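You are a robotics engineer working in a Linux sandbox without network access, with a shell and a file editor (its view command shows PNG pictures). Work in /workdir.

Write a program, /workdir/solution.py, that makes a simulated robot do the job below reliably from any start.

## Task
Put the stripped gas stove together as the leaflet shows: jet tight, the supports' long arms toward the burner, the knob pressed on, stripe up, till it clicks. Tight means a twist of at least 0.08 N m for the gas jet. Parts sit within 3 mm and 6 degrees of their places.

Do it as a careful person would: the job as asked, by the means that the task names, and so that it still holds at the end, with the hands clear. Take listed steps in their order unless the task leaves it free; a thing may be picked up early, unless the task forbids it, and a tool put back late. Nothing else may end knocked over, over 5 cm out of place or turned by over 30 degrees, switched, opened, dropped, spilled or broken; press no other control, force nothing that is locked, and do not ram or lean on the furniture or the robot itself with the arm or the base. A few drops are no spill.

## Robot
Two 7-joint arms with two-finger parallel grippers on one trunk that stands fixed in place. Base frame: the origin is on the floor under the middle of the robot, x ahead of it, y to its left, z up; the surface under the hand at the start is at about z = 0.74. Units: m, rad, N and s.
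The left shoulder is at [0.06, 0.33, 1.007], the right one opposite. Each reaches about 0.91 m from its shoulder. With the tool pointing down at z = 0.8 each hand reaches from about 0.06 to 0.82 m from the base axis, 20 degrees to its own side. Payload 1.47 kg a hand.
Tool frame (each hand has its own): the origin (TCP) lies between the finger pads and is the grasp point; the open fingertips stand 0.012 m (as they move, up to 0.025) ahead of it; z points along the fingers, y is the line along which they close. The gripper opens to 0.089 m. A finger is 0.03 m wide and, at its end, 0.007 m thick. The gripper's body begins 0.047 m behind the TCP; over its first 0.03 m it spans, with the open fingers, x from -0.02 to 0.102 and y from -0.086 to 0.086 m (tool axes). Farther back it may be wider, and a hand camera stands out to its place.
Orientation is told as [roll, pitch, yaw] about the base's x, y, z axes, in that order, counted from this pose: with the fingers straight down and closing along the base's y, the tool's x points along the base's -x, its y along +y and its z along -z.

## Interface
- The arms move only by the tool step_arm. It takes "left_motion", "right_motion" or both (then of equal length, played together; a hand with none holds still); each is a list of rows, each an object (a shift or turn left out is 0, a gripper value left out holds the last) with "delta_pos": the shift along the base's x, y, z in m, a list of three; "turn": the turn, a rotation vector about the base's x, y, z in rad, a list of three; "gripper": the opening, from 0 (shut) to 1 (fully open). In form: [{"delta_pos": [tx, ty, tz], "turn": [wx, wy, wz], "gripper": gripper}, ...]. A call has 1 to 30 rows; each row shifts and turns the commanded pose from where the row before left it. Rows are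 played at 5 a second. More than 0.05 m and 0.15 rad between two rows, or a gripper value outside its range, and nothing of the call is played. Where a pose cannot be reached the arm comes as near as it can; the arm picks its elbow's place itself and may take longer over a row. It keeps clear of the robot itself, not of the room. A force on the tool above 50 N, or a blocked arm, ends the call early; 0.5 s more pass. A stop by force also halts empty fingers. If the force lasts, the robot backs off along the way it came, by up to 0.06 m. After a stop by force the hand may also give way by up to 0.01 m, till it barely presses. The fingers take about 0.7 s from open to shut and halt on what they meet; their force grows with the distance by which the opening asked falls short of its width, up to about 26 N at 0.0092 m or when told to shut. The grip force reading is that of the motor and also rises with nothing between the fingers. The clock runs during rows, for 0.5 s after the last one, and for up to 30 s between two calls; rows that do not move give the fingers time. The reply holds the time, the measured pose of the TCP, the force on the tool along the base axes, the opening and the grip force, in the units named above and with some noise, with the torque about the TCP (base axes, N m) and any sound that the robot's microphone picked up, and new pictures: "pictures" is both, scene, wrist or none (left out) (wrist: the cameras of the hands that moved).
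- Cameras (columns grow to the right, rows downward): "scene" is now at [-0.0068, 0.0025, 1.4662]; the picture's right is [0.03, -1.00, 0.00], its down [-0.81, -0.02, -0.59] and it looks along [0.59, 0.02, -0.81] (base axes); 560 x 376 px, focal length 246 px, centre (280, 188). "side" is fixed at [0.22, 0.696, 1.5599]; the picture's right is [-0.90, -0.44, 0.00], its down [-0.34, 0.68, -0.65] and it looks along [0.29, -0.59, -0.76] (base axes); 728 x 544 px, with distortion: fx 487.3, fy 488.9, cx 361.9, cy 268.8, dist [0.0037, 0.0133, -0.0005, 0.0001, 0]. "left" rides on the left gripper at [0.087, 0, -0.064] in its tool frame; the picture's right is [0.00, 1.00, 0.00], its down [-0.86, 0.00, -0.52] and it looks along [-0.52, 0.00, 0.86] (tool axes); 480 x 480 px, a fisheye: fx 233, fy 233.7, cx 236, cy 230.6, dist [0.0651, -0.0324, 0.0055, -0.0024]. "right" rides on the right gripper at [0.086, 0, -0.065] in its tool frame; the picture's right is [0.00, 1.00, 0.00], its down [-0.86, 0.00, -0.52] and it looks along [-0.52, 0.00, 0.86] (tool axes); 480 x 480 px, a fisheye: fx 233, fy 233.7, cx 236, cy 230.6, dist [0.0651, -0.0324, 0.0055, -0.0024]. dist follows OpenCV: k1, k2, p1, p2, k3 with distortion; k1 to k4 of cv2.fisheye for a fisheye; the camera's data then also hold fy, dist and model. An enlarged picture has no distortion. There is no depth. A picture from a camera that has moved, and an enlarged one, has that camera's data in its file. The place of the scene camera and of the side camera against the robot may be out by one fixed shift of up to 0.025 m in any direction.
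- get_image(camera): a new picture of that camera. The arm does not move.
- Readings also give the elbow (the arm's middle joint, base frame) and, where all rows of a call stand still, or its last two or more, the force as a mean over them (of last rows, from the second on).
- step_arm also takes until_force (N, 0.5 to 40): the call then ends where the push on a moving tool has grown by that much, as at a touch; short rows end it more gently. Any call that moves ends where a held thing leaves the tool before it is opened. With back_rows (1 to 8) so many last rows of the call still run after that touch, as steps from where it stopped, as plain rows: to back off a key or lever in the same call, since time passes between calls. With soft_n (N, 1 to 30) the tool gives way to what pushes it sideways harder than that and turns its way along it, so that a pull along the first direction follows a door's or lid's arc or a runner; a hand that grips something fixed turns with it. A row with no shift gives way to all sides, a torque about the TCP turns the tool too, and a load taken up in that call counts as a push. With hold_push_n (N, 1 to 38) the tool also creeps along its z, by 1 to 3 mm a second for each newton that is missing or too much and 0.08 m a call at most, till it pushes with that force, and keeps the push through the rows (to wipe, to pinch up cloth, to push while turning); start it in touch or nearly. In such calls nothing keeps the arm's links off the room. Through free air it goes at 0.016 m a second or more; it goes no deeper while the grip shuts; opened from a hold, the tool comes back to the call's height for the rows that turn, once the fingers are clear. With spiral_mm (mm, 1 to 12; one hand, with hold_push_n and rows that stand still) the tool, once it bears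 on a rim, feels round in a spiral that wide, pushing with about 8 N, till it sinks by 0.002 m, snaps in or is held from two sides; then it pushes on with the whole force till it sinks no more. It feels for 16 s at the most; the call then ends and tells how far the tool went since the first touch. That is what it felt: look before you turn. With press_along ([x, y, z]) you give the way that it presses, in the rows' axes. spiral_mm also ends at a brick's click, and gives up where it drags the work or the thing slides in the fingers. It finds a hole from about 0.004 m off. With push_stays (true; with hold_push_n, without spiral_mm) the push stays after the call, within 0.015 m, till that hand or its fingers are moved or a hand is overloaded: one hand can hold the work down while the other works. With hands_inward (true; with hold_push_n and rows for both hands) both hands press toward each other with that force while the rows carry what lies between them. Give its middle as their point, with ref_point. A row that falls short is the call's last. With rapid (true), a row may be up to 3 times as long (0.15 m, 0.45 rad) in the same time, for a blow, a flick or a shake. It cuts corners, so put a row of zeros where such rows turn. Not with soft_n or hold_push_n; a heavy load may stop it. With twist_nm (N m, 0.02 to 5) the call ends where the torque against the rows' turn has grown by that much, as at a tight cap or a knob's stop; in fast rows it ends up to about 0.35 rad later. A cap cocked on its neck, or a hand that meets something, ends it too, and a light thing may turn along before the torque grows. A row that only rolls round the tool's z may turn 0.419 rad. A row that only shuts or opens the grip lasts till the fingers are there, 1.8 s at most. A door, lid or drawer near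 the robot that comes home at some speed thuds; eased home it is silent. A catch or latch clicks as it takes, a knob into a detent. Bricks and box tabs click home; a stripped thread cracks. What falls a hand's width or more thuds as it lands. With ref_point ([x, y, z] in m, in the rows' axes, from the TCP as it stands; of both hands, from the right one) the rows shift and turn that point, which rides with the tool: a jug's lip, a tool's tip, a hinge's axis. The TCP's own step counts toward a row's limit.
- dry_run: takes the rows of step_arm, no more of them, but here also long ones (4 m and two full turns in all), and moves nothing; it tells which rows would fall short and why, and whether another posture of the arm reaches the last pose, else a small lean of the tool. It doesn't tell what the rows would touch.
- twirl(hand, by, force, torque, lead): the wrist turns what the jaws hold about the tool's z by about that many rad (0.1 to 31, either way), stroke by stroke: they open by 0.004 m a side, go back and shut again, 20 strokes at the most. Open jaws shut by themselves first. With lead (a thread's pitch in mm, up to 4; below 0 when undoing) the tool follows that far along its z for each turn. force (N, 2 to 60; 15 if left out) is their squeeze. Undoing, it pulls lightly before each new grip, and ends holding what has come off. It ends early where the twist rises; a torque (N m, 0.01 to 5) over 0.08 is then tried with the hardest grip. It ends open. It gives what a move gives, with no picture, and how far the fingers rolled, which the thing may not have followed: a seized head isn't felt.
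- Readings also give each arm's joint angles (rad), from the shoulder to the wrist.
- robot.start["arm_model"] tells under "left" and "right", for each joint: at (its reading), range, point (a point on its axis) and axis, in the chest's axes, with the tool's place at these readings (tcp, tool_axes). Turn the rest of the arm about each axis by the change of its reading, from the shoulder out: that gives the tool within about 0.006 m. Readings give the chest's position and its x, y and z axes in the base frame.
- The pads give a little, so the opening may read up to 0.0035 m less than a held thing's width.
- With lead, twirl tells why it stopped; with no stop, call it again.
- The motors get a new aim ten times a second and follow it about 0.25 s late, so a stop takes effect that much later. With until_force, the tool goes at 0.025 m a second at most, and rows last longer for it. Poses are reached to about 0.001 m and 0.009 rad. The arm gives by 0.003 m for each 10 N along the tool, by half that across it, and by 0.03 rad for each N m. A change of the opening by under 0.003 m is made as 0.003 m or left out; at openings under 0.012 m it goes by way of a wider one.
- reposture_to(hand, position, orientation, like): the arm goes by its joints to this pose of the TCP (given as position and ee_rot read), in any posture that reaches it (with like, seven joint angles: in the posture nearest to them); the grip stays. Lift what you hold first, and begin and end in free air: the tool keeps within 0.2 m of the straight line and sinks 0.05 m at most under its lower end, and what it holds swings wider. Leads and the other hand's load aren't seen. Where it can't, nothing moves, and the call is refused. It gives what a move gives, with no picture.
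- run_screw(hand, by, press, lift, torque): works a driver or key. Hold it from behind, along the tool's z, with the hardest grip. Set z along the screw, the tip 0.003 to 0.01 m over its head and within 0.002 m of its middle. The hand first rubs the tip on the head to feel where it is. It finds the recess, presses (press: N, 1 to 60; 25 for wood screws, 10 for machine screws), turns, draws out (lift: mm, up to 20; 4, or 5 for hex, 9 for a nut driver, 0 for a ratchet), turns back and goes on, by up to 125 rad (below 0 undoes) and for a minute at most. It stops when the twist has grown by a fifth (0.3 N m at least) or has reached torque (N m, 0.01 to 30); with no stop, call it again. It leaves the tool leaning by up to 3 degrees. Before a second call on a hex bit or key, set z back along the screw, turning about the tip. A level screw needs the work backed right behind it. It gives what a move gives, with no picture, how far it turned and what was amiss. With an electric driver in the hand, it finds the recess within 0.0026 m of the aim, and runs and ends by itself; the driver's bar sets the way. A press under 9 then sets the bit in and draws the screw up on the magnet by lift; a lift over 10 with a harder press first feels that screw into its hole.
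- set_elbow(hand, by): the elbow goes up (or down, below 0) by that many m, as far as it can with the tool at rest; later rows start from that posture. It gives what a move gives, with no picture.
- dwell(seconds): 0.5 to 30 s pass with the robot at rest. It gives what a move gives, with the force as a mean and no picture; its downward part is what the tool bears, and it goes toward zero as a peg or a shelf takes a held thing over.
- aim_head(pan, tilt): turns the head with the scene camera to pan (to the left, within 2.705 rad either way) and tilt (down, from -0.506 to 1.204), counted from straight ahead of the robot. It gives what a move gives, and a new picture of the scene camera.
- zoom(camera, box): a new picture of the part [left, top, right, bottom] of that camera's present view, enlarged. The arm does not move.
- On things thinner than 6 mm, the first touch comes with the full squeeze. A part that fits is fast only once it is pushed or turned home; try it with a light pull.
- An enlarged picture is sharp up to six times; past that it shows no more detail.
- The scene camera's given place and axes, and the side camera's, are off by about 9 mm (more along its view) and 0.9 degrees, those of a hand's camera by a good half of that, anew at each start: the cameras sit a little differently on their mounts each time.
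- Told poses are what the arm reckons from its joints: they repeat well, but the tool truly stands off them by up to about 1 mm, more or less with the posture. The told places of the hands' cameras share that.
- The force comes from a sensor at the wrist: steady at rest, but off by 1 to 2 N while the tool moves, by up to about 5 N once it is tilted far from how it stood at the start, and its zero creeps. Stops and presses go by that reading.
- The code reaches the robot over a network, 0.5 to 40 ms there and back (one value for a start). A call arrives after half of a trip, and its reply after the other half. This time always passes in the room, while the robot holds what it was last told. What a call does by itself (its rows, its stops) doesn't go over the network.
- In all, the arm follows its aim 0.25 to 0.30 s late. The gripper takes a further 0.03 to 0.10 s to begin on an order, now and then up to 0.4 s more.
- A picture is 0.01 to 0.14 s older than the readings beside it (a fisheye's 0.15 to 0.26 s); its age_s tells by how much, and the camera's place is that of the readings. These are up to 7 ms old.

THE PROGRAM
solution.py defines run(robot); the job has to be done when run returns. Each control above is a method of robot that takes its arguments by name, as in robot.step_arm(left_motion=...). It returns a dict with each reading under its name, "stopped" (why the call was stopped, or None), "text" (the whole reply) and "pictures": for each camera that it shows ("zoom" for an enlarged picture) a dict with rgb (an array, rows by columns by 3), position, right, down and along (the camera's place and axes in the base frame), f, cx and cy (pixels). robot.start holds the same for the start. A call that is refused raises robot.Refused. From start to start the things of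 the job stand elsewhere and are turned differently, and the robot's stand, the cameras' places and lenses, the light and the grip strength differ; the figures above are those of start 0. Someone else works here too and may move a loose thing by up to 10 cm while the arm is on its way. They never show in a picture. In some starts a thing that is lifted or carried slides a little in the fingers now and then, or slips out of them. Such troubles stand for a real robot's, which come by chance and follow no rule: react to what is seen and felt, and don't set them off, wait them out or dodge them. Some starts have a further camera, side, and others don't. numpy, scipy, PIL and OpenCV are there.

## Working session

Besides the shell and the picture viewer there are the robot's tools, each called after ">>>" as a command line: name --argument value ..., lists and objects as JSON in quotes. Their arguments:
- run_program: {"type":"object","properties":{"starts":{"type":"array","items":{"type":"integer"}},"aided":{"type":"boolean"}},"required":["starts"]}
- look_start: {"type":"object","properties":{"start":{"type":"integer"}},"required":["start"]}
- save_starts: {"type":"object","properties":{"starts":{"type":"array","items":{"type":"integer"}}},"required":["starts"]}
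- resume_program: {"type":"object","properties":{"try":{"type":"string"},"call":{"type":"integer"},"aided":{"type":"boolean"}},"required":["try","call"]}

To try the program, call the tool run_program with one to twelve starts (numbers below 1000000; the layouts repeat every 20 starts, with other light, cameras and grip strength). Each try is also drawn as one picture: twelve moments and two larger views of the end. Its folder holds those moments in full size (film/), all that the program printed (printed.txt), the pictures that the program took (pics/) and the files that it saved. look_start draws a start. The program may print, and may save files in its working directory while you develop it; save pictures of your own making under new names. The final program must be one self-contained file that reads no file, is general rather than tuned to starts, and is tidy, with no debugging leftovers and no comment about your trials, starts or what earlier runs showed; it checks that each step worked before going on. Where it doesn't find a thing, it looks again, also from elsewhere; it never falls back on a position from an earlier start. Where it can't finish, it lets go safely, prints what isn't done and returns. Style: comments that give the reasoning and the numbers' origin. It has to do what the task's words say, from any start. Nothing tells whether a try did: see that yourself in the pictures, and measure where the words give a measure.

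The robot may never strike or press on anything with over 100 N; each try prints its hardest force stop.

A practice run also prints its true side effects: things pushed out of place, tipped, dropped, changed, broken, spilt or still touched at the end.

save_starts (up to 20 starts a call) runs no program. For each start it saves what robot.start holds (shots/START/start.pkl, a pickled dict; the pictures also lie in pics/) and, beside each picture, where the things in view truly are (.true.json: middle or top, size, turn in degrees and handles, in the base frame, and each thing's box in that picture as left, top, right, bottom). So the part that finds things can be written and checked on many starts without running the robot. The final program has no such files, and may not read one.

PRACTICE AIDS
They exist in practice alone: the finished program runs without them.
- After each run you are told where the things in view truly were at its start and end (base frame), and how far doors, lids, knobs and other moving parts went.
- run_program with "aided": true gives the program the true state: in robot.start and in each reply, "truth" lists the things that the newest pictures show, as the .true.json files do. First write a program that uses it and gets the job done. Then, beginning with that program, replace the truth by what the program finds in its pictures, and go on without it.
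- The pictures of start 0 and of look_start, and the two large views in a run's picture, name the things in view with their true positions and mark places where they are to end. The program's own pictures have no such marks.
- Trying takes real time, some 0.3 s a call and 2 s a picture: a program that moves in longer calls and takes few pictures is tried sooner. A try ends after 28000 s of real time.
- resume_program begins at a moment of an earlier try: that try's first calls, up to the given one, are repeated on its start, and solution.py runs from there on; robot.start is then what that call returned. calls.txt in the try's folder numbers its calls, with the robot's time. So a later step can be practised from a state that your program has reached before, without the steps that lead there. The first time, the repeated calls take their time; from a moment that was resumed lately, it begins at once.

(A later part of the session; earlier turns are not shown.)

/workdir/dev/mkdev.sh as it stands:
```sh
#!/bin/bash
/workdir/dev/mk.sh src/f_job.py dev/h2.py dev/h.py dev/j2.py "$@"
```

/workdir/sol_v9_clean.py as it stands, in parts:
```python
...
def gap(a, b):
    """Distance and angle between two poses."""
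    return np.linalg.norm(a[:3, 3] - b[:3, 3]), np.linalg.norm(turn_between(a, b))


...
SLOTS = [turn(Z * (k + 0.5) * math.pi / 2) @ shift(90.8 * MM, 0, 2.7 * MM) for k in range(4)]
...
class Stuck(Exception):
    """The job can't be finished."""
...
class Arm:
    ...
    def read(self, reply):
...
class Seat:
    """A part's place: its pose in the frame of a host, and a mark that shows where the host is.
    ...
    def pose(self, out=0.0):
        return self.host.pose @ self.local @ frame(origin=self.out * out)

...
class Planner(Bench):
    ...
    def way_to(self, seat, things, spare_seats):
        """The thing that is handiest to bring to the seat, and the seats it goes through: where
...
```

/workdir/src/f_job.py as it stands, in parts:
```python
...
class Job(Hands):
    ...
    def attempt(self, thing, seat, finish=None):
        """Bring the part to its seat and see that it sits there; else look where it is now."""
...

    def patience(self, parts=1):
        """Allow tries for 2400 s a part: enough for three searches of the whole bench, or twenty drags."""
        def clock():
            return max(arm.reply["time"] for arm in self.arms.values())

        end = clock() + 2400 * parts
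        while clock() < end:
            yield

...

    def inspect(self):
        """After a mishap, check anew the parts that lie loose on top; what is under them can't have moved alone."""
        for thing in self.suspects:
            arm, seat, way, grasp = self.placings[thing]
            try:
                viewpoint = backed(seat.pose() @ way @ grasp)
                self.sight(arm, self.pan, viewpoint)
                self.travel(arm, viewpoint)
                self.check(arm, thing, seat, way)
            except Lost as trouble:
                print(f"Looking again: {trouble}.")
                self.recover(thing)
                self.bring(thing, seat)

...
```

```bash
cd /workdir; python3 - <<'E'
s=open('src/f_job.py').read()
a=s.index('    def patience('); b=s.index('    def inspect(')
s=s[:a]+'''    def persist(self, trial, name):
        """Repeat the trial till it works, for up to 2400 s: three searches of the whole bench, or twenty drags."""
        def clock():
            return max(arm.reply["time"] for arm in self.arms.values())

        end = clock() + 2400
        while not trial():
            if clock() > end:
                raise Stuck(f"the {name} got lost again and again")

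    def bring(self, thing, seat, finish=None):
        self.persist(lambda: self.attempt(thing, seat, finish), thing.name)

    def fit_supports(self):
        """The slot farthest from the rack comes first, while the nearer ones are free as stepping
        stones. A support that has fallen comes before those that it may lie against."""
        def fit_next():
            fallen = [support for support in self.supports if not support.standing]
            support, stops = self.way_to(seats[-1], fallen or self.supports, seats[:-1])
            if not all(self.attempt(support, stop) for stop in stops):
                return False
            self.supports.remove(support)
            seats.pop()
            return True

        seats = sorted((Seat(self.pan, slot, 13, sure=9) for slot in SLOTS),
                       key=lambda seat: gap(seat.pose(), self.rack.pose)[0])
        while seats:
            self.persist(fit_next, "support")

'''+s[b:]
open('src/f_job.py','w').write(s)
E
dev/mk.sh src/f_job.py; python3 dev/lint.py solution.py; cp solution.py sol_v9_clean.py
```

```text
undefined set()
long []
```

>>> run_program --starts '[510,511,512,513,514,515,516,517,518,519,525,526]'

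```text
start 510: the program ran to its end; ended at 1117 s after 781 calls; force stops 0; side effects: none; picture: runs/046_start510/film.png
truly, at the start (base frame, m): stripped gas stove middle [0.581, 0.09, 0.779], turned -90.0 degrees; spark igniter middle [0.414, 0.346, 0.78], turned -96.0 degrees; drip pan middle [0.687, 0.422, 0.754], turned -85.0 degrees; burner cup middle [0.843, -0.314, 0.766], turned 171.0 degrees; burner crown middle [0.428, 0.48, 0.756], turned -96.0 degrees; burner cap middle [0.501, -0.371, 0.748], turned -145.0 degrees; canister bay cover middle [0.592, -0.145, 0.753], turned -90.0 degrees; pan support middle [0.489, -0.239, 0.775], turned -90.0 degrees; pan support middle [0.529, -0.238, 0.775], turned -90.0 degrees; pan support middle [0.569, -0.238, 0.775], turned -90.0 degrees; pan support middle [0.609, -0.238, 0.775], turned -90.0 degrees; gas jet middle [0.419, 0.395, 0.757], turned -96.0 degrees; gas knob middle [0.402, -0.158, 0.768], turned -83.0 degrees; support rack middle [0.55, -0.245, 0.751], turned -90.0 degrees; knob rest middle [0.408, -0.157, 0.746], turned -83.0 degrees; heat cover middle [0.642, -0.55, 0.751], turned -90.0 degrees
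truly, at the end (base frame, m): stripped gas stove middle [0.581, 0.091, 0.779], turned -90.0 degrees; spark igniter middle [0.587, 0.07, 0.794], turned -128.0 degrees; drip pan middle [0.588, 0.112, 0.807], turned -90.0 degrees; burner cup middle [0.587, 0.112, 0.795], turned -123.0 degrees; burner crown middle [0.587, 0.112, 0.823], turned -145.0 degrees; burner cap middle [0.587, 0.112, 0.833], turned -109.0 degrees; canister bay cover middle [0.588, -0.042, 0.823], turned -90.0 degrees; pan support middle [0.648, 0.171, 0.823], turned 44.0 degrees; pan support middle [0.528, 0.171, 0.823], turned 134.0 degrees; pan support middle [0.528, 0.053, 0.823], turned -135.0 degrees; pan support middle [0.647, 0.053, 0.823], turned -45.0 degrees; gas jet middle [0.587, 0.112, 0.779], turned -105.0 degrees; gas knob middle [0.439, -0.035, 0.781], turned -90.0 degrees; burner parts board middle [0.422, 0.42, 0.753], turned -96.0 degrees; upper baking plate middle [0.47, -0.707, 0.766], turned -90.0 degrees
Looking again: the cover has moved.
The stove is together.

start 511: the program ran to its end; ended at 1772 s after 1156 calls; force stops 0; side effects: none; picture: runs/046_start511/film.png
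truly, at the start (base frame, m): stripped gas stove middle [0.431, 0.24, 0.779], turned -90.0 degrees; spark igniter middle [0.269, 0.496, 0.78], turned -88.0 degrees; drip pan middle [0.512, 0.561, 0.754], turned 4.0 degrees; burner cup middle [0.548, -0.24, 0.766], turned -116.0 degrees; burner crown middle [0.263, 0.63, 0.756], turned -88.0 degrees; burner cap middle [0.31, -0.212, 0.748], turned -110.0 degrees; canister bay cover middle [0.48, -0.004, 0.753], turned -95.0 degrees; pan support middle [0.455, -0.138, 0.775], turned -83.0 degrees; pan support middle [0.495, -0.133, 0.775], turned -83.0 degrees; pan support middle [0.535, -0.128, 0.775], turned -83.0 degrees; pan support middle [0.574, -0.123, 0.775], turned -83.0 degrees; gas jet middle [0.267, 0.546, 0.757], turned -88.0 degrees; gas knob middle [0.288, -0.076, 0.768], turned -112.0 degrees; support rack middle [0.516, -0.137, 0.751], turned -83.0 degrees; knob rest middle [0.293, -0.078, 0.746], turned -112.0 degrees; leaflet middle [0.758, 0.231, 0.873], turned -91.0 degrees
truly, at the end (base frame, m): stripped gas stove middle [0.43, 0.241, 0.779], turned -90.0 degrees; spark igniter middle [0.436, 0.22, 0.794], turned -133.0 degrees; drip pan middle [0.437, 0.262, 0.807], turned -90.0 degrees; burner cup middle [0.437, 0.262, 0.795], turned -71.0 degrees; burner crown middle [0.437, 0.263, 0.823], turned -143.0 degrees; burner cap middle [0.437, 0.262, 0.833], turned -47.0 degrees; canister bay cover middle [0.438, 0.109, 0.823], turned 90.0 degrees; pan support middle [0.377, 0.322, 0.823], turned 135.0 degrees; pan support middle [0.495, 0.322, 0.823], turned 45.0 degrees; pan support middle [0.378, 0.203, 0.823], turned -135.0 degrees; pan support middle [0.496, 0.203, 0.823], turned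 -45.0 degrees; gas jet middle [0.436, 0.262, 0.779], turned -100.0 degrees; gas knob middle [0.288, 0.114, 0.781], turned -90.0 degrees; upper baking plate middle [0.32, -0.557, 0.766], turned -90.0 degrees; burner parts board middle [0.266, 0.571, 0.753], turned -88.0 degrees; heat cover middle [0.492, -0.4, 0.751], turned -90.0 degrees
Looking again: the cap slipped from the fingers.
Looking again: the cap slipped from the fingers.
Looking again: the cover slipped from the fingers.
Looking again: the knob slipped from the fingers.
Looking again: no hand can bring the knob from there to its place.
Looking again: no hand can bring the knob from there to its place.
The stove is together.

start 512: the program ran to its end; ended at 942 s after 616 calls; force stops 0; side effects: none; picture: runs/046_start512/film.png
truly, at the start (base frame, m): stripped gas stove middle [0.513, 0.166, 0.779], turned -180.0 degrees; spark igniter middle [0.421, 0.396, 0.78], turned -83.0 degrees; drip pan middle [0.667, 0.523, 0.754], turned -6.0 degrees; burner cup middle [0.483, -0.173, 0.766], turned -111.0 degrees; burner crown middle [0.404, 0.53, 0.756], turned -83.0 degrees; burner cap middle [0.493, -0.263, 0.748], turned 75.0 degrees; canister bay cover middle [0.542, -0.045, 0.753], turned -90.0 degrees; pan support middle [0.591, -0.147, 0.775], turned -102.0 degrees; pan support middle [0.63, -0.155, 0.775], turned -102.0 degrees; pan support middle [0.669, -0.164, 0.775], turned -102.0 degrees; pan support middle [0.708, -0.172, 0.775], turned -102.0 degrees; gas jet middle [0.415, 0.446, 0.757], turned -83.0 degrees; gas knob middle [0.383, -0.148, 0.768], turned -111.0 degrees; knob rest middle [0.388, -0.15, 0.746], turned -111.0 degrees; leaflet middle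 [0.811, 0.167, 0.873], turned -95.0 degrees; burner parts board middle [0.412, 0.471, 0.753], turned -83.0 degrees
truly, at the end (base frame, m): stripped gas stove middle [0.512, 0.166, 0.779], turned -180.0 degrees; spark igniter middle [0.492, 0.16, 0.794], turned -112.0 degrees; drip pan middle [0.534, 0.16, 0.807], turned -180.0 degrees; burner cup middle [0.534, 0.159, 0.795], turned -75.0 degrees; burner crown middle [0.535, 0.159, 0.823], turned -130.0 degrees; burner cap middle [0.534, 0.159, 0.833], turned 144.0 degrees; canister bay cover middle [0.381, 0.16, 0.823], turned -180.0 degrees; pan support middle [0.475, 0.219, 0.823], turned 135.0 degrees; pan support middle [0.593, 0.22, 0.823], turned 45.0 degrees; pan support middle [0.475, 0.1, 0.823], turned -135.0 degrees; pan support middle [0.593, 0.101, 0.823], turned -45.0 degrees; gas jet middle [0.533, 0.16, 0.779], turned -49.0 degrees; gas knob middle [0.386, 0.307, 0.781], turned -180.0 degrees; burner parts board middle [0.412, 0.471, 0.753], turned -83.0 degrees; upper baking plate middle [0.42, -0.607, 0.766], turned -90.0 degrees; heat cover middle [0.592, -0.45, 0.751], turned -90.0 degrees
The stove is together.

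start 513: the program ran to its end; ended at 1028 s after 676 calls; force stops 0; side effects: none; picture: runs/046_start513/film.png
truly, at the start (base frame, m): stripped gas stove middle [0.531, 0.24, 0.779], turned -90.0 degrees; spark igniter middle [0.382, 0.465, 0.78], turned -90.0 degrees; drip pan middle [0.601, 0.57, 0.754], turned -108.0 degrees; burner cup middle [0.775, -0.024, 0.766], turned 81.0 degrees; burner crown middle [0.382, 0.6, 0.756], turned -90.0 degrees; burner cap middle [0.341, 0.15, 0.748], turned 111.0 degrees; canister bay cover middle [0.564, -0.005, 0.753], turned -86.0 degrees; pan support middle [0.47, -0.142, 0.775], turned -86.0 degrees; pan support middle [0.51, -0.139, 0.775], turned -86.0 degrees; pan support middle [0.55, -0.136, 0.775], turned -86.0 degrees; pan support middle [0.59, -0.133, 0.775], turned -86.0 degrees; gas jet middle [0.382, 0.515, 0.757], turned -90.0 degrees; gas knob middle [0.371, -0.03, 0.768], turned -82.0 degrees; support rack middle [0.531, -0.145, 0.751], turned -86.0 degrees; knob rest middle [0.376, -0.029, 0.746], turned -82.0 degrees; heat cover middle [0.592, -0.4, 0.751], turned -90.0 degrees
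truly, at the end (base frame, m): stripped gas stove middle [0.53, 0.239, 0.779], turned -90.0 degrees; spark igniter middle [0.536, 0.219, 0.794], turned -105.0 degrees; drip pan middle [0.537, 0.26, 0.807], turned -90.0 degrees; burner cup middle [0.537, 0.26, 0.795], turned 75.0 degrees; burner crown middle [0.536, 0.26, 0.823], turned -138.0 degrees; burner cap middle [0.536, 0.261, 0.833], turned -162.0 degrees; canister bay cover middle [0.537, 0.108, 0.823], turned -90.0 degrees; pan support middle [0.597, 0.32, 0.823], turned 45.0 degrees; pan support middle [0.478, 0.32, 0.823], turned 135.0 degrees; pan support middle [0.478, 0.201, 0.823], turned -135.0 degrees; pan support middle [0.596, 0.201, 0.823], turned -45.0 degrees; gas jet middle [0.536, 0.26, 0.779], turned 137.0 degrees; gas knob middle [0.388, 0.113, 0.781], turned -90.0 degrees; burner parts board middle [0.382, 0.54, 0.753], turned -90.0 degrees; upper baking plate middle [0.42, -0.557, 0.766], turned -90.0 degrees; heat cover middle [0.592, -0.4, 0.751], turned -90.0 degrees
Looking again: the cup has moved.
The stove is together.

start 514: the program ran to its end; ended at 1132 s after 737 calls; force stops 0; side effects: none; picture: runs/046_start514/film.png
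truly, at the start (base frame, m): stripped gas stove middle [0.531, 0.14, 0.779], turned -90.0 degrees; spark igniter middle [0.379, 0.375, 0.78], turned -92.0 degrees; drip pan middle [0.611, 0.463, 0.754], turned -174.0 degrees; burner cup middle [0.374, -0.375, 0.766], turned -33.0 degrees; burner crown middle [0.383, 0.51, 0.756], turned -92.0 degrees; burner cap middle [0.611, -0.349, 0.748], turned 23.0 degrees; canister bay cover middle [0.554, -0.115, 0.753], turned -90.0 degrees; pan support middle [0.525, -0.224, 0.775], turned -91.0 degrees; pan support middle [0.565, -0.225, 0.775], turned -91.0 degrees; pan support middle [0.605, -0.225, 0.775], turned -91.0 degrees; pan support middle [0.645, -0.226, 0.775], turned -91.0 degrees; gas jet middle [0.38, 0.425, 0.757], turned -92.0 degrees; gas knob middle [0.352, -0.138, 0.768], turned -96.0 degrees; knob rest middle [0.358, -0.139, 0.746], turned -96.0 degrees; support rack middle [0.585, -0.232, 0.751], turned -91.0 degrees
truly, at the end (base frame, m): stripped gas stove middle [0.531, 0.14, 0.779], turned -90.0 degrees; spark igniter middle [0.537, 0.12, 0.794], turned -107.0 degrees; drip pan middle [0.538, 0.162, 0.807], turned -90.0 degrees; burner cup middle [0.537, 0.162, 0.795], turned -172.0 degrees; burner crown middle [0.538, 0.162, 0.823], turned -128.0 degrees; burner cap middle [0.538, 0.162, 0.833], turned 67.0 degrees; canister bay cover middle [0.538, 0.009, 0.823], turned -90.0 degrees; pan support middle [0.479, 0.221, 0.823], turned 135.0 degrees; pan support middle [0.598, 0.222, 0.823], turned 45.0 degrees; pan support middle [0.478, 0.103, 0.823], turned -135.0 degrees; pan support middle [0.597, 0.103, 0.823], turned -45.0 degrees; gas jet middle [0.537, 0.161, 0.779], turned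 -103.0 degrees; gas knob middle [0.389, 0.014, 0.781], turned -90.0 degrees; burner parts board middle [0.381, 0.45, 0.753], turned -92.0 degrees; upper baking plate middle [0.42, -0.657, 0.766], turned -90.0 degrees; heat cover middle [0.592, -0.5, 0.751], turned -90.0 degrees
Looking again: the cup slipped from the fingers.
Looking again: the crown slipped from the fingers.
The stove is together.

start 515: the program ran to its end; ended at 1080 s after 699 calls; force stops 0; side effects: none; picture: runs/046_start515/film.png
truly, at the start (base frame, m): stripped gas stove middle [0.431, 0.19, 0.779], turned -90.0 degrees; spark igniter middle [0.285, 0.447, 0.78], turned -87.0 degrees; drip pan middle [0.472, 0.508, 0.754], turned -172.0 degrees; burner cup middle [0.351, -0.326, 0.766], turned -20.0 degrees; burner crown middle [0.277, 0.582, 0.756], turned -87.0 degrees; burner cap middle [0.265, -0.203, 0.748], turned 81.0 degrees; canister bay cover middle [0.5, -0.036, 0.753], turned -87.0 degrees; pan support middle [0.506, -0.181, 0.775], turned -93.0 degrees; pan support middle [0.545, -0.183, 0.775], turned -93.0 degrees; pan support middle [0.585, -0.186, 0.775], turned -93.0 degrees; pan support middle [0.625, -0.188, 0.775], turned -93.0 degrees; gas jet middle [0.282, 0.497, 0.757], turned -87.0 degrees; gas knob middle [0.351, -0.183, 0.768], turned -79.0 degrees; knob rest middle [0.356, -0.182, 0.746], turned -79.0 degrees; leaflet middle [0.754, 0.173, 0.873], turned -91.0 degrees; support rack middle [0.565, -0.191, 0.751], turned -93.0 degrees
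truly, at the end (base frame, m): stripped gas stove middle [0.431, 0.19, 0.779], turned -90.0 degrees; spark igniter middle [0.437, 0.17, 0.794], turned -132.0 degrees; drip pan middle [0.437, 0.211, 0.807], turned -89.0 degrees; burner cup middle [0.437, 0.212, 0.795], turned 41.0 degrees; burner crown middle [0.437, 0.212, 0.823], turned -146.0 degrees; burner cap middle [0.437, 0.212, 0.833], turned 110.0 degrees; canister bay cover middle [0.438, 0.059, 0.823], turned -90.0 degrees; pan support middle [0.377, 0.271, 0.823], turned 135.0 degrees; pan support middle [0.496, 0.271, 0.823], turned 45.0 degrees; pan support middle [0.379, 0.152, 0.823], turned -135.0 degrees; pan support middle [0.497, 0.153, 0.823], turned -44.0 degrees; gas jet middle [0.437, 0.211, 0.779], turned -117.0 degrees; gas knob middle [0.289, 0.064, 0.781], turned -90.0 degrees; burner parts board middle [0.281, 0.522, 0.753], turned -87.0 degrees; upper baking plate middle [0.32, -0.607, 0.766], turned -90.0 degrees; heat cover middle [0.492, -0.45, 0.751], turned -90.0 degrees
Looking again: the drip pan has moved.
The stove is together.

start 516: the program ran to its end; ended at 1301 s after 842 calls; force stops 0; side effects: none; picture: runs/046_start516/film.png
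truly, at the start (base frame, m): stripped gas stove middle [0.531, 0.19, 0.779], turned -90.0 degrees; spark igniter middle [0.377, 0.442, 0.78], turned -88.0 degrees; drip pan middle [0.588, 0.514, 0.754], turned 158.0 degrees; burner cup middle [0.497, -0.082, 0.766], turned 167.0 degrees; burner crown middle [0.371, 0.577, 0.756], turned -88.0 degrees; burner cap middle [0.468, -0.174, 0.748], turned 15.0 degrees; canister bay cover middle [0.727, -0.02, 0.753], turned -180.0 degrees; pan support middle [0.55, -0.208, 0.775], turned -97.0 degrees; pan support middle [0.59, -0.212, 0.775], turned -97.0 degrees; pan support middle [0.63, -0.217, 0.775], turned -97.0 degrees; pan support middle [0.669, -0.222, 0.775], turned -97.0 degrees; gas jet middle [0.375, 0.492, 0.757], turned -88.0 degrees; gas knob middle [0.382, -0.038, 0.768], turned -124.0 degrees; knob rest middle [0.387, -0.041, 0.746], turned -124.0 degrees; support rack middle [0.609, -0.222, 0.751], turned -97.0 degrees; heat cover middle [0.592, -0.45, 0.751], turned -90.0 degrees
truly, at the end (base frame, m): stripped gas stove middle [0.531, 0.19, 0.779], turned -90.0 degrees; spark igniter middle [0.537, 0.17, 0.794], turned -117.0 degrees; drip pan middle [0.538, 0.211, 0.807], turned -90.0 degrees; burner cup middle [0.538, 0.211, 0.795], turned -160.0 degrees; burner crown middle [0.538, 0.212, 0.823], turned -132.0 degrees; burner cap middle [0.538, 0.212, 0.833], turned 48.0 degrees; canister bay cover middle [0.538, 0.058, 0.823], turned -90.0 degrees; pan support middle [0.478, 0.27, 0.823], turned 135.0 degrees; pan support middle [0.597, 0.272, 0.823], turned 45.0 degrees; pan support middle [0.478, 0.152, 0.823], turned -135.0 degrees; pan support middle [0.598, 0.153, 0.823], turned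 -44.0 degrees; gas jet middle [0.537, 0.211, 0.779], turned -100.0 degrees; gas knob middle [0.389, 0.064, 0.781], turned -90.0 degrees; burner parts board middle [0.374, 0.517, 0.753], turned -88.0 degrees; upper baking plate middle [0.42, -0.607, 0.766], turned -90.0 degrees; heat cover middle [0.592, -0.45, 0.751], turned -90.0 degrees
Looking again: the drip pan isn't as it was.
Looking again: the support slipped from the fingers.
Looking again: the support slipped from the fingers.
The stove is together.

start 517: the program ran to its end; ended at 935 s after 623 calls; force stops 0; side effects: none; picture: runs/046_start517/film.png
truly, at the start (base frame, m): stripped gas stove middle [0.531, 0.14, 0.779], turned -90.0 degrees; spark igniter middle [0.4, 0.388, 0.78], turned -85.0 degrees; drip pan middle [0.611, 0.451, 0.754], turned -173.0 degrees; burner cup middle [0.687, -0.361, 0.766], turned 160.0 degrees; burner crown middle [0.388, 0.522, 0.756], turned -85.0 degrees; burner cap middle [0.462, -0.311, 0.748], turned -40.0 degrees; canister bay cover middle [0.553, -0.103, 0.753], turned -84.0 degrees; pan support middle [0.656, -0.24, 0.775], turned -73.0 degrees; pan support middle [0.695, -0.228, 0.775], turned -73.0 degrees; pan support middle [0.733, -0.217, 0.775], turned -73.0 degrees; pan support middle [0.771, -0.205, 0.775], turned -73.0 degrees; gas jet middle [0.396, 0.438, 0.757], turned -85.0 degrees; gas knob middle [0.421, -0.205, 0.768], turned -76.0 degrees; knob rest middle [0.426, -0.204, 0.746], turned -76.0 degrees
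truly, at the end (base frame, m): stripped gas stove middle [0.531, 0.14, 0.779], turned -90.0 degrees; spark igniter middle [0.537, 0.12, 0.794], turned -130.0 degrees; drip pan middle [0.537, 0.16, 0.807], turned -90.0 degrees; burner cup middle [0.537, 0.161, 0.795], turned -151.0 degrees; burner crown middle [0.537, 0.161, 0.823], turned -131.0 degrees; burner cap middle [0.538, 0.161, 0.833], turned 16.0 degrees; canister bay cover middle [0.538, 0.007, 0.823], turned -90.0 degrees; pan support middle [0.478, 0.22, 0.823], turned 135.0 degrees; pan support middle [0.596, 0.219, 0.823], turned 45.0 degrees; pan support middle [0.476, 0.101, 0.823], turned -135.0 degrees; pan support middle [0.595, 0.1, 0.823], turned -45.0 degrees; gas jet middle [0.537, 0.161, 0.779], turned -102.0 degrees; gas knob middle [0.388, 0.014, 0.781], turned -90.0 degrees; burner parts board middle [0.394, 0.463, 0.753], turned -85.0 degrees; upper baking plate middle [0.42, -0.657, 0.766], turned -90.0 degrees; knob rest middle [0.426, -0.204, 0.746], turned -76.0 degrees
The stove is together.

start 518: the program ran to its end; ended at 1016 s after 656 calls; force stops 0; side effects: none; picture: runs/046_start518/film.png
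truly, at the start (base frame, m): stripped gas stove middle [0.466, 0.141, 0.779], turned -7.0 degrees; spark igniter middle [0.32, 0.38, 0.78], turned -95.0 degrees; drip pan middle [0.533, 0.459, 0.754], turned -90.0 degrees; burner cup middle [0.757, -0.154, 0.766], turned -46.0 degrees; burner crown middle [0.331, 0.514, 0.756], turned -95.0 degrees; burner cap middle [0.351, -0.384, 0.748], turned -20.0 degrees; canister bay cover middle [0.525, -0.077, 0.753], turned -87.0 degrees; pan support middle [0.487, -0.245, 0.775], turned -62.0 degrees; pan support middle [0.522, -0.226, 0.775], turned -62.0 degrees; pan support middle [0.557, -0.207, 0.775], turned -62.0 degrees; pan support middle [0.592, -0.188, 0.775], turned -62.0 degrees; gas jet middle [0.325, 0.429, 0.757], turned -95.0 degrees; gas knob middle [0.406, -0.194, 0.768], turned -97.0 degrees; knob rest middle [0.412, -0.195, 0.746], turned -97.0 degrees; support rack middle [0.543, -0.223, 0.751], turned -62.0 degrees; leaflet middle [0.776, 0.229, 0.873], turned -93.0 degrees
truly, at the end (base frame, m): stripped gas stove middle [0.465, 0.142, 0.779], turned -7.0 degrees; spark igniter middle [0.486, 0.145, 0.794], turned -132.0 degrees; drip pan middle [0.445, 0.15, 0.807], turned -7.0 degrees; burner cup middle [0.445, 0.151, 0.795], turned 51.0 degrees; burner crown middle [0.445, 0.151, 0.823], turned -105.0 degrees; burner cap middle [0.446, 0.151, 0.833], turned 75.0 degrees; canister bay cover middle [0.598, 0.131, 0.823], turned 173.0 degrees; pan support middle [0.394, 0.216, 0.823], turned 128.0 degrees; pan support middle [0.511, 0.202, 0.823], turned 38.0 degrees; pan support middle [0.497, 0.084, 0.823], turned -52.0 degrees; pan support middle [0.379, 0.099, 0.823], turned -142.0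 degrees; gas jet middle [0.445, 0.15, 0.779], turned -55.0 degrees; gas knob middle [0.573, -0.014, 0.781], turned -7.0 degrees; burner parts board middle [0.326, 0.454, 0.753], turned -95.0 degrees; upper baking plate middle [0.37, -0.657, 0.766], turned -90.0 degrees; heat cover middle [0.542, -0.5, 0.751], turned -90.0 degrees
The stove is together.

start 519: the program ran to its end; ended at 987 s after 674 calls; force stops 0; side effects: none; picture: runs/046_start519/film.png
truly, at the start (base frame, m): stripped gas stove middle [0.531, 0.09, 0.779], turned -90.0 degrees; spark igniter middle [0.376, 0.337, 0.78], turned -86.0 degrees; drip pan middle [0.584, 0.412, 0.754], turned -70.0 degrees; burner cup middle [0.451, -0.233, 0.766], turned -102.0 degrees; burner crown middle [0.367, 0.471, 0.756], turned -86.0 degrees; burner cap middle [0.338, -0.048, 0.748], turned -77.0 degrees; canister bay cover middle [0.525, -0.132, 0.753], turned -90.0 degrees; pan support middle [0.574, -0.247, 0.775], turned -93.0 degrees; pan support middle [0.614, -0.249, 0.775], turned -93.0 degrees; pan support middle [0.654, -0.251, 0.775], turned -93.0 degrees; pan support middle [0.694, -0.252, 0.775], turned -93.0 degrees; gas jet middle [0.373, 0.387, 0.757], turned -86.0 degrees; gas knob middle [0.36, -0.234, 0.768], turned -94.0 degrees; knob rest middle [0.365, -0.234, 0.746], turned -94.0 degrees; support rack middle [0.634, -0.257, 0.751], turned -93.0 degrees
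truly, at the end (base frame, m): stripped gas stove middle [0.531, 0.09, 0.779], turned -90.0 degrees; spark igniter middle [0.536, 0.07, 0.794], turned -117.0 degrees; drip pan middle [0.536, 0.111, 0.807], turned -90.0 degrees; burner cup middle [0.537, 0.111, 0.795], turned -63.0 degrees; burner crown middle [0.537, 0.111, 0.823], turned -144.0 degrees; burner cap middle [0.538, 0.111, 0.833], turned -15.0 degrees; canister bay cover middle [0.537, -0.042, 0.823], turned -90.0 degrees; pan support middle [0.477, 0.17, 0.823], turned 135.0 degrees; pan support middle [0.477, 0.052, 0.823], turned -135.0 degrees; pan support middle [0.596, 0.052, 0.823], turned -45.0 degrees; pan support middle [0.596, 0.171, 0.823], turned 45.0 degrees; gas jet middle [0.537, 0.111, 0.779], turned -128.0 degrees; gas knob middle [0.389, -0.036, 0.781], turned -90.0 degrees; burner parts board middle [0.371, 0.412, 0.753], turned -86.0 degrees; upper baking plate middle [0.42, -0.707, 0.766], turned -90.0 degrees; knob rest middle [0.365, -0.235, 0.746], turned -94.0 degrees
Looking again: the fingers met something on their way to the jet.
The stove is together.

start 525: the program ran to its end; ended at 1072 s after 755 calls; force stops 0; side effects: none; picture: runs/046_start525/film.png
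truly, at the start (base frame, m): stripped gas stove middle [0.481, 0.19, 0.779], turned -90.0 degrees; spark igniter middle [0.321, 0.421, 0.78], turned -88.0 degrees; drip pan middle [0.537, 0.508, 0.754], turned -10.0 degrees; burner cup middle [0.678, 0.066, 0.766], turned 93.0 degrees; burner crown middle [0.316, 0.556, 0.756], turned -88.0 degrees; burner cap middle [0.325, -0.023, 0.748], turned 88.0 degrees; canister bay cover middle [0.517, -0.048, 0.753], turned -94.0 degrees; pan support middle [0.566, -0.155, 0.775], turned -106.0 degrees; pan support middle [0.604, -0.166, 0.775], turned -106.0 degrees; pan support middle [0.643, -0.178, 0.775], turned -106.0 degrees; pan support middle [0.681, -0.189, 0.775], turned -106.0 degrees; gas jet middle [0.319, 0.471, 0.757], turned -88.0 degrees; gas knob middle [0.438, -0.153, 0.768], turned -76.0 degrees; knob rest middle [0.443, -0.151, 0.746], turned -76.0 degrees; support rack middle [0.621, -0.179, 0.751], turned -106.0 degrees; burner parts board middle [0.318, 0.496, 0.753], turned -88.0 degrees
truly, at the end (base frame, m): stripped gas stove middle [0.478, 0.19, 0.779], turned -90.0 degrees; spark igniter middle [0.485, 0.17, 0.794], turned -120.0 degrees; drip pan middle [0.484, 0.211, 0.807], turned -90.0 degrees; burner cup middle [0.485, 0.211, 0.795], turned 78.0 degrees; burner crown middle [0.485, 0.211, 0.823], turned -143.0 degrees; burner cap middle [0.486, 0.211, 0.833], turned 130.0 degrees; canister bay cover middle [0.485, 0.058, 0.823], turned -90.0 degrees; pan support middle [0.425, 0.27, 0.823], turned 135.0 degrees; pan support middle [0.425, 0.152, 0.823], turned -135.0 degrees; pan support middle [0.544, 0.271, 0.823], turned 45.0 degrees; pan support middle [0.543, 0.152, 0.823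], turned -45.0 degrees; gas jet middle [0.484, 0.211, 0.779], turned -100.0 degrees; gas knob middle [0.336, 0.064, 0.781], turned -90.0 degrees; burner parts board middle [0.318, 0.496, 0.753], turned -88.0 degrees; upper baking plate middle [0.37, -0.607, 0.766], turned -90.0 degrees; heat cover middle [0.542, -0.45, 0.751], turned -90.0 degrees
Looking again: the cover has moved.
The stove is together.

start 526: the program ran to its end; ended at 933 s after 621 calls; force stops 0; side effects: none; picture: runs/046_start526/film.png
truly, at the start (base frame, m): stripped gas stove middle [0.531, 0.24, 0.779], turned -90.0 degrees; spark igniter middle [0.363, 0.484, 0.78], turned -92.0 degrees; drip pan middle [0.579, 0.555, 0.754], turned -80.0 degrees; burner cup middle [0.735, -0.042, 0.766], turned 1.0 degrees; burner crown middle [0.368, 0.619, 0.756], turned -92.0 degrees; burner cap middle [0.452, -0.252, 0.748], turned 130.0 degrees; canister bay cover middle [0.542, 0.005, 0.753], turned -90.0 degrees; pan support middle [0.606, -0.165, 0.775], turned -83.0 degrees; pan support middle [0.646, -0.16, 0.775], turned -83.0 degrees; pan support middle [0.686, -0.156, 0.775], turned -83.0 degrees; pan support middle [0.726, -0.151, 0.775], turned -83.0 degrees; gas jet middle [0.365, 0.534, 0.757], turned -92.0 degrees; gas knob middle [0.416, -0.086, 0.768], turned -98.0 degrees; knob rest middle [0.421, -0.087, 0.746], turned -98.0 degrees; support rack middle [0.667, -0.165, 0.751], turned -83.0 degrees; heat cover middle [0.592, -0.4, 0.751], turned -90.0 degrees
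truly, at the end (base frame, m): stripped gas stove middle [0.53, 0.239, 0.779], turned -90.0 degrees; spark igniter middle [0.536, 0.219, 0.794], turned -122.0 degrees; drip pan middle [0.536, 0.261, 0.807], turned -90.0 degrees; burner cup middle [0.537, 0.261, 0.795], turned 15.0 degrees; burner crown middle [0.537, 0.26, 0.823], turned -140.0 degrees; burner cap middle [0.537, 0.259, 0.833], turned 176.0 degrees; canister bay cover middle [0.537, 0.108, 0.823], turned -90.0 degrees; pan support middle [0.476, 0.32, 0.823], turned 136.0 degrees; pan support middle [0.595, 0.321, 0.823], turned 45.0 degrees; pan support middle [0.478, 0.201, 0.823], turned -135.0 degrees; pan support middle [0.596, 0.202, 0.823], turned -44.0 degrees; gas jet middle [0.536, 0.26, 0.779], turned -103.0 degrees; gas knob middle [0.388, 0.113, 0.781], turned -90.0 degrees; burner parts board middle [0.366, 0.559, 0.753], turned -92.0 degrees; upper baking plate middle [0.42, -0.557, 0.766], turned -90.0 degrees; heat cover middle [0.592, -0.4, 0.751], turned -90.0 degrees
The stove is together.
```

View /workdir/runs/046_start511/film.png

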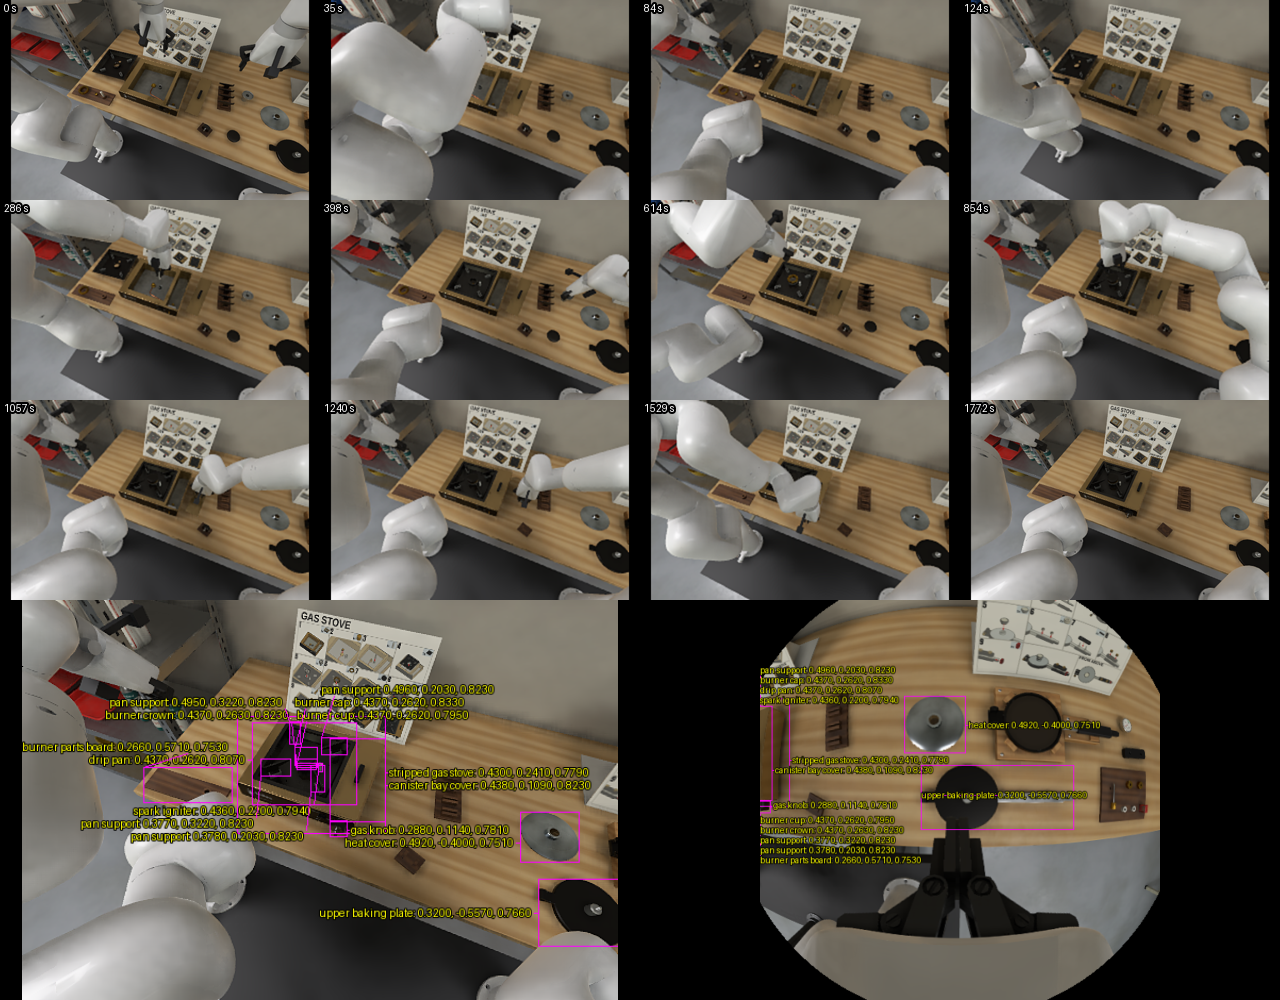

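```bash
cd /workdir; ls runs/046_start511/pics | grep png | sort -n | tail -42 | tr '\n' ' '; tail -75 runs/046_start511/calls.txt | awk '{printf "%s:%s:%s ", $1,$2,$4}'
```

```text
950_zoom.png 951_zoom.png 957_zoom.png 961_zoom.png 975_zoom.png 981_zoom.png 987_zoom.png 993_zoom.png 999_zoom.png 1005_zoom.png 1011_zoom.png 1018_zoom.png 1024_zoom.png 1030_zoom.png 1036_zoom.png 1042_zoom.png 1105_left.png 1106_zoom.png 1112_zoom.png 1116_zoom.png 1121_left.png 1122_zoom.png 1128_zoom.png 1132_zoom.png 1136_left.png 1137_zoom.png 1142_zoom.png 1146_zoom.png 1156_right.png 1157_zoom.png 1163_zoom.png 1167_zoom.png 1176_left.png 1177_zoom.png 1183_zoom.png 1187_zoom.png 1196_right.png 1197_zoom.png 1203_right.png 1204_zoom.png 1208_right.png 1209_zoom.png 1082:1683.8:zoom 1083:1684.8:step_arm 1084:1685.5:step_arm 1085:1686.5:dwell 1086:1686.5:zoom 1087:1690.0:step_arm 1088:1691.4:reposture_to 1089:1692.1:step_arm 1090:1693.1:dwell 1091:1698.9:step_arm 1092:1700.7:reposture_to 1093:1701.5:step_arm 1094:1702.5:dwell 1095:1702.5:get_image 1096:1702.5:zoom 1097:1704.2:step_arm 1098:1704.9:step_arm 1099:1705.9:dwell 1100:1706.6:step_arm 1101:1707.6:dwell 1102:1707.6:zoom 1103:1708.6:step_arm 1104:1709.3:step_arm 1105:1710.3:dwell 1106:1710.3:zoom 1107:1717.3:step_arm 1108:1718.8:reposture_to 1109:1719.5:step_arm 1110:1720.5:dwell 1111:1723.7:step_arm 1112:1725.4:reposture_to 1113:1726.1:step_arm 1114:1727.1:dwell 1115:1727.1:get_image 1116:1727.1:zoom 1117:1728.4:step_arm 1118:1729.1:step_arm 1119:1730.1:dwell 1120:1730.8:step_arm 1121:1731.8:dwell 1122:1731.8:zoom 1123:1732.8:step_arm 1124:1733.5:step_arm 1125:1734.5:dwell 1126:1734.5:zoom 1127:1738.5:step_arm 1128:1739.8:reposture_to 1129:1740.5:step_arm 1130:1741.5:dwell 1131:1746.9:step_arm 1132:1748.4:reposture_to 1133:1749.1:step_arm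 1134:1750.2:dwell 1135:1750.2:get_image 1136:1750.2:zoom 1137:1751.6:step_arm 1138:1752.3:step_arm 1139:1753.3:dwell 1140:1754.1:step_arm 1141:1755.1:dwell 1142:1755.1:get_image 1143:1755.1:zoom 1144:1756.0:step_arm 1145:1756.8:step_arm 1146:1757.8:dwell 1147:1757.8:get_image 1148:1757.8:zoom 1149:1759.3:dwell 1150:1760.8:step_arm 1151:1761.8:dwell 1152:1763.3:step_arm 1153:1769.3:step_arm 1154:1770.7:reposture_to 1155:1771.4:step_arm 1156:1772.5:dwell 
```

```bash
cd /workdir; P=runs/046_start511/pics; python3 - <<'E'
import cv2,numpy as np
a=cv2.imread('runs/046_start511/film/'+sorted(__import__('os').listdir('runs/046_start511/film'))[-1]); print(a.shape)
c=cv2.resize(a[200:260,310:370],(480,480),interpolation=cv2.INTER_CUBIC)
ims=[c]+[cv2.imread('runs/046_start511/pics/'+n) for n in('1105_left.png','1196_right.png')]
cv2.imwrite('view/k511.png',np.hstack(ims))
E
```

```text
(400, 640, 3)
```

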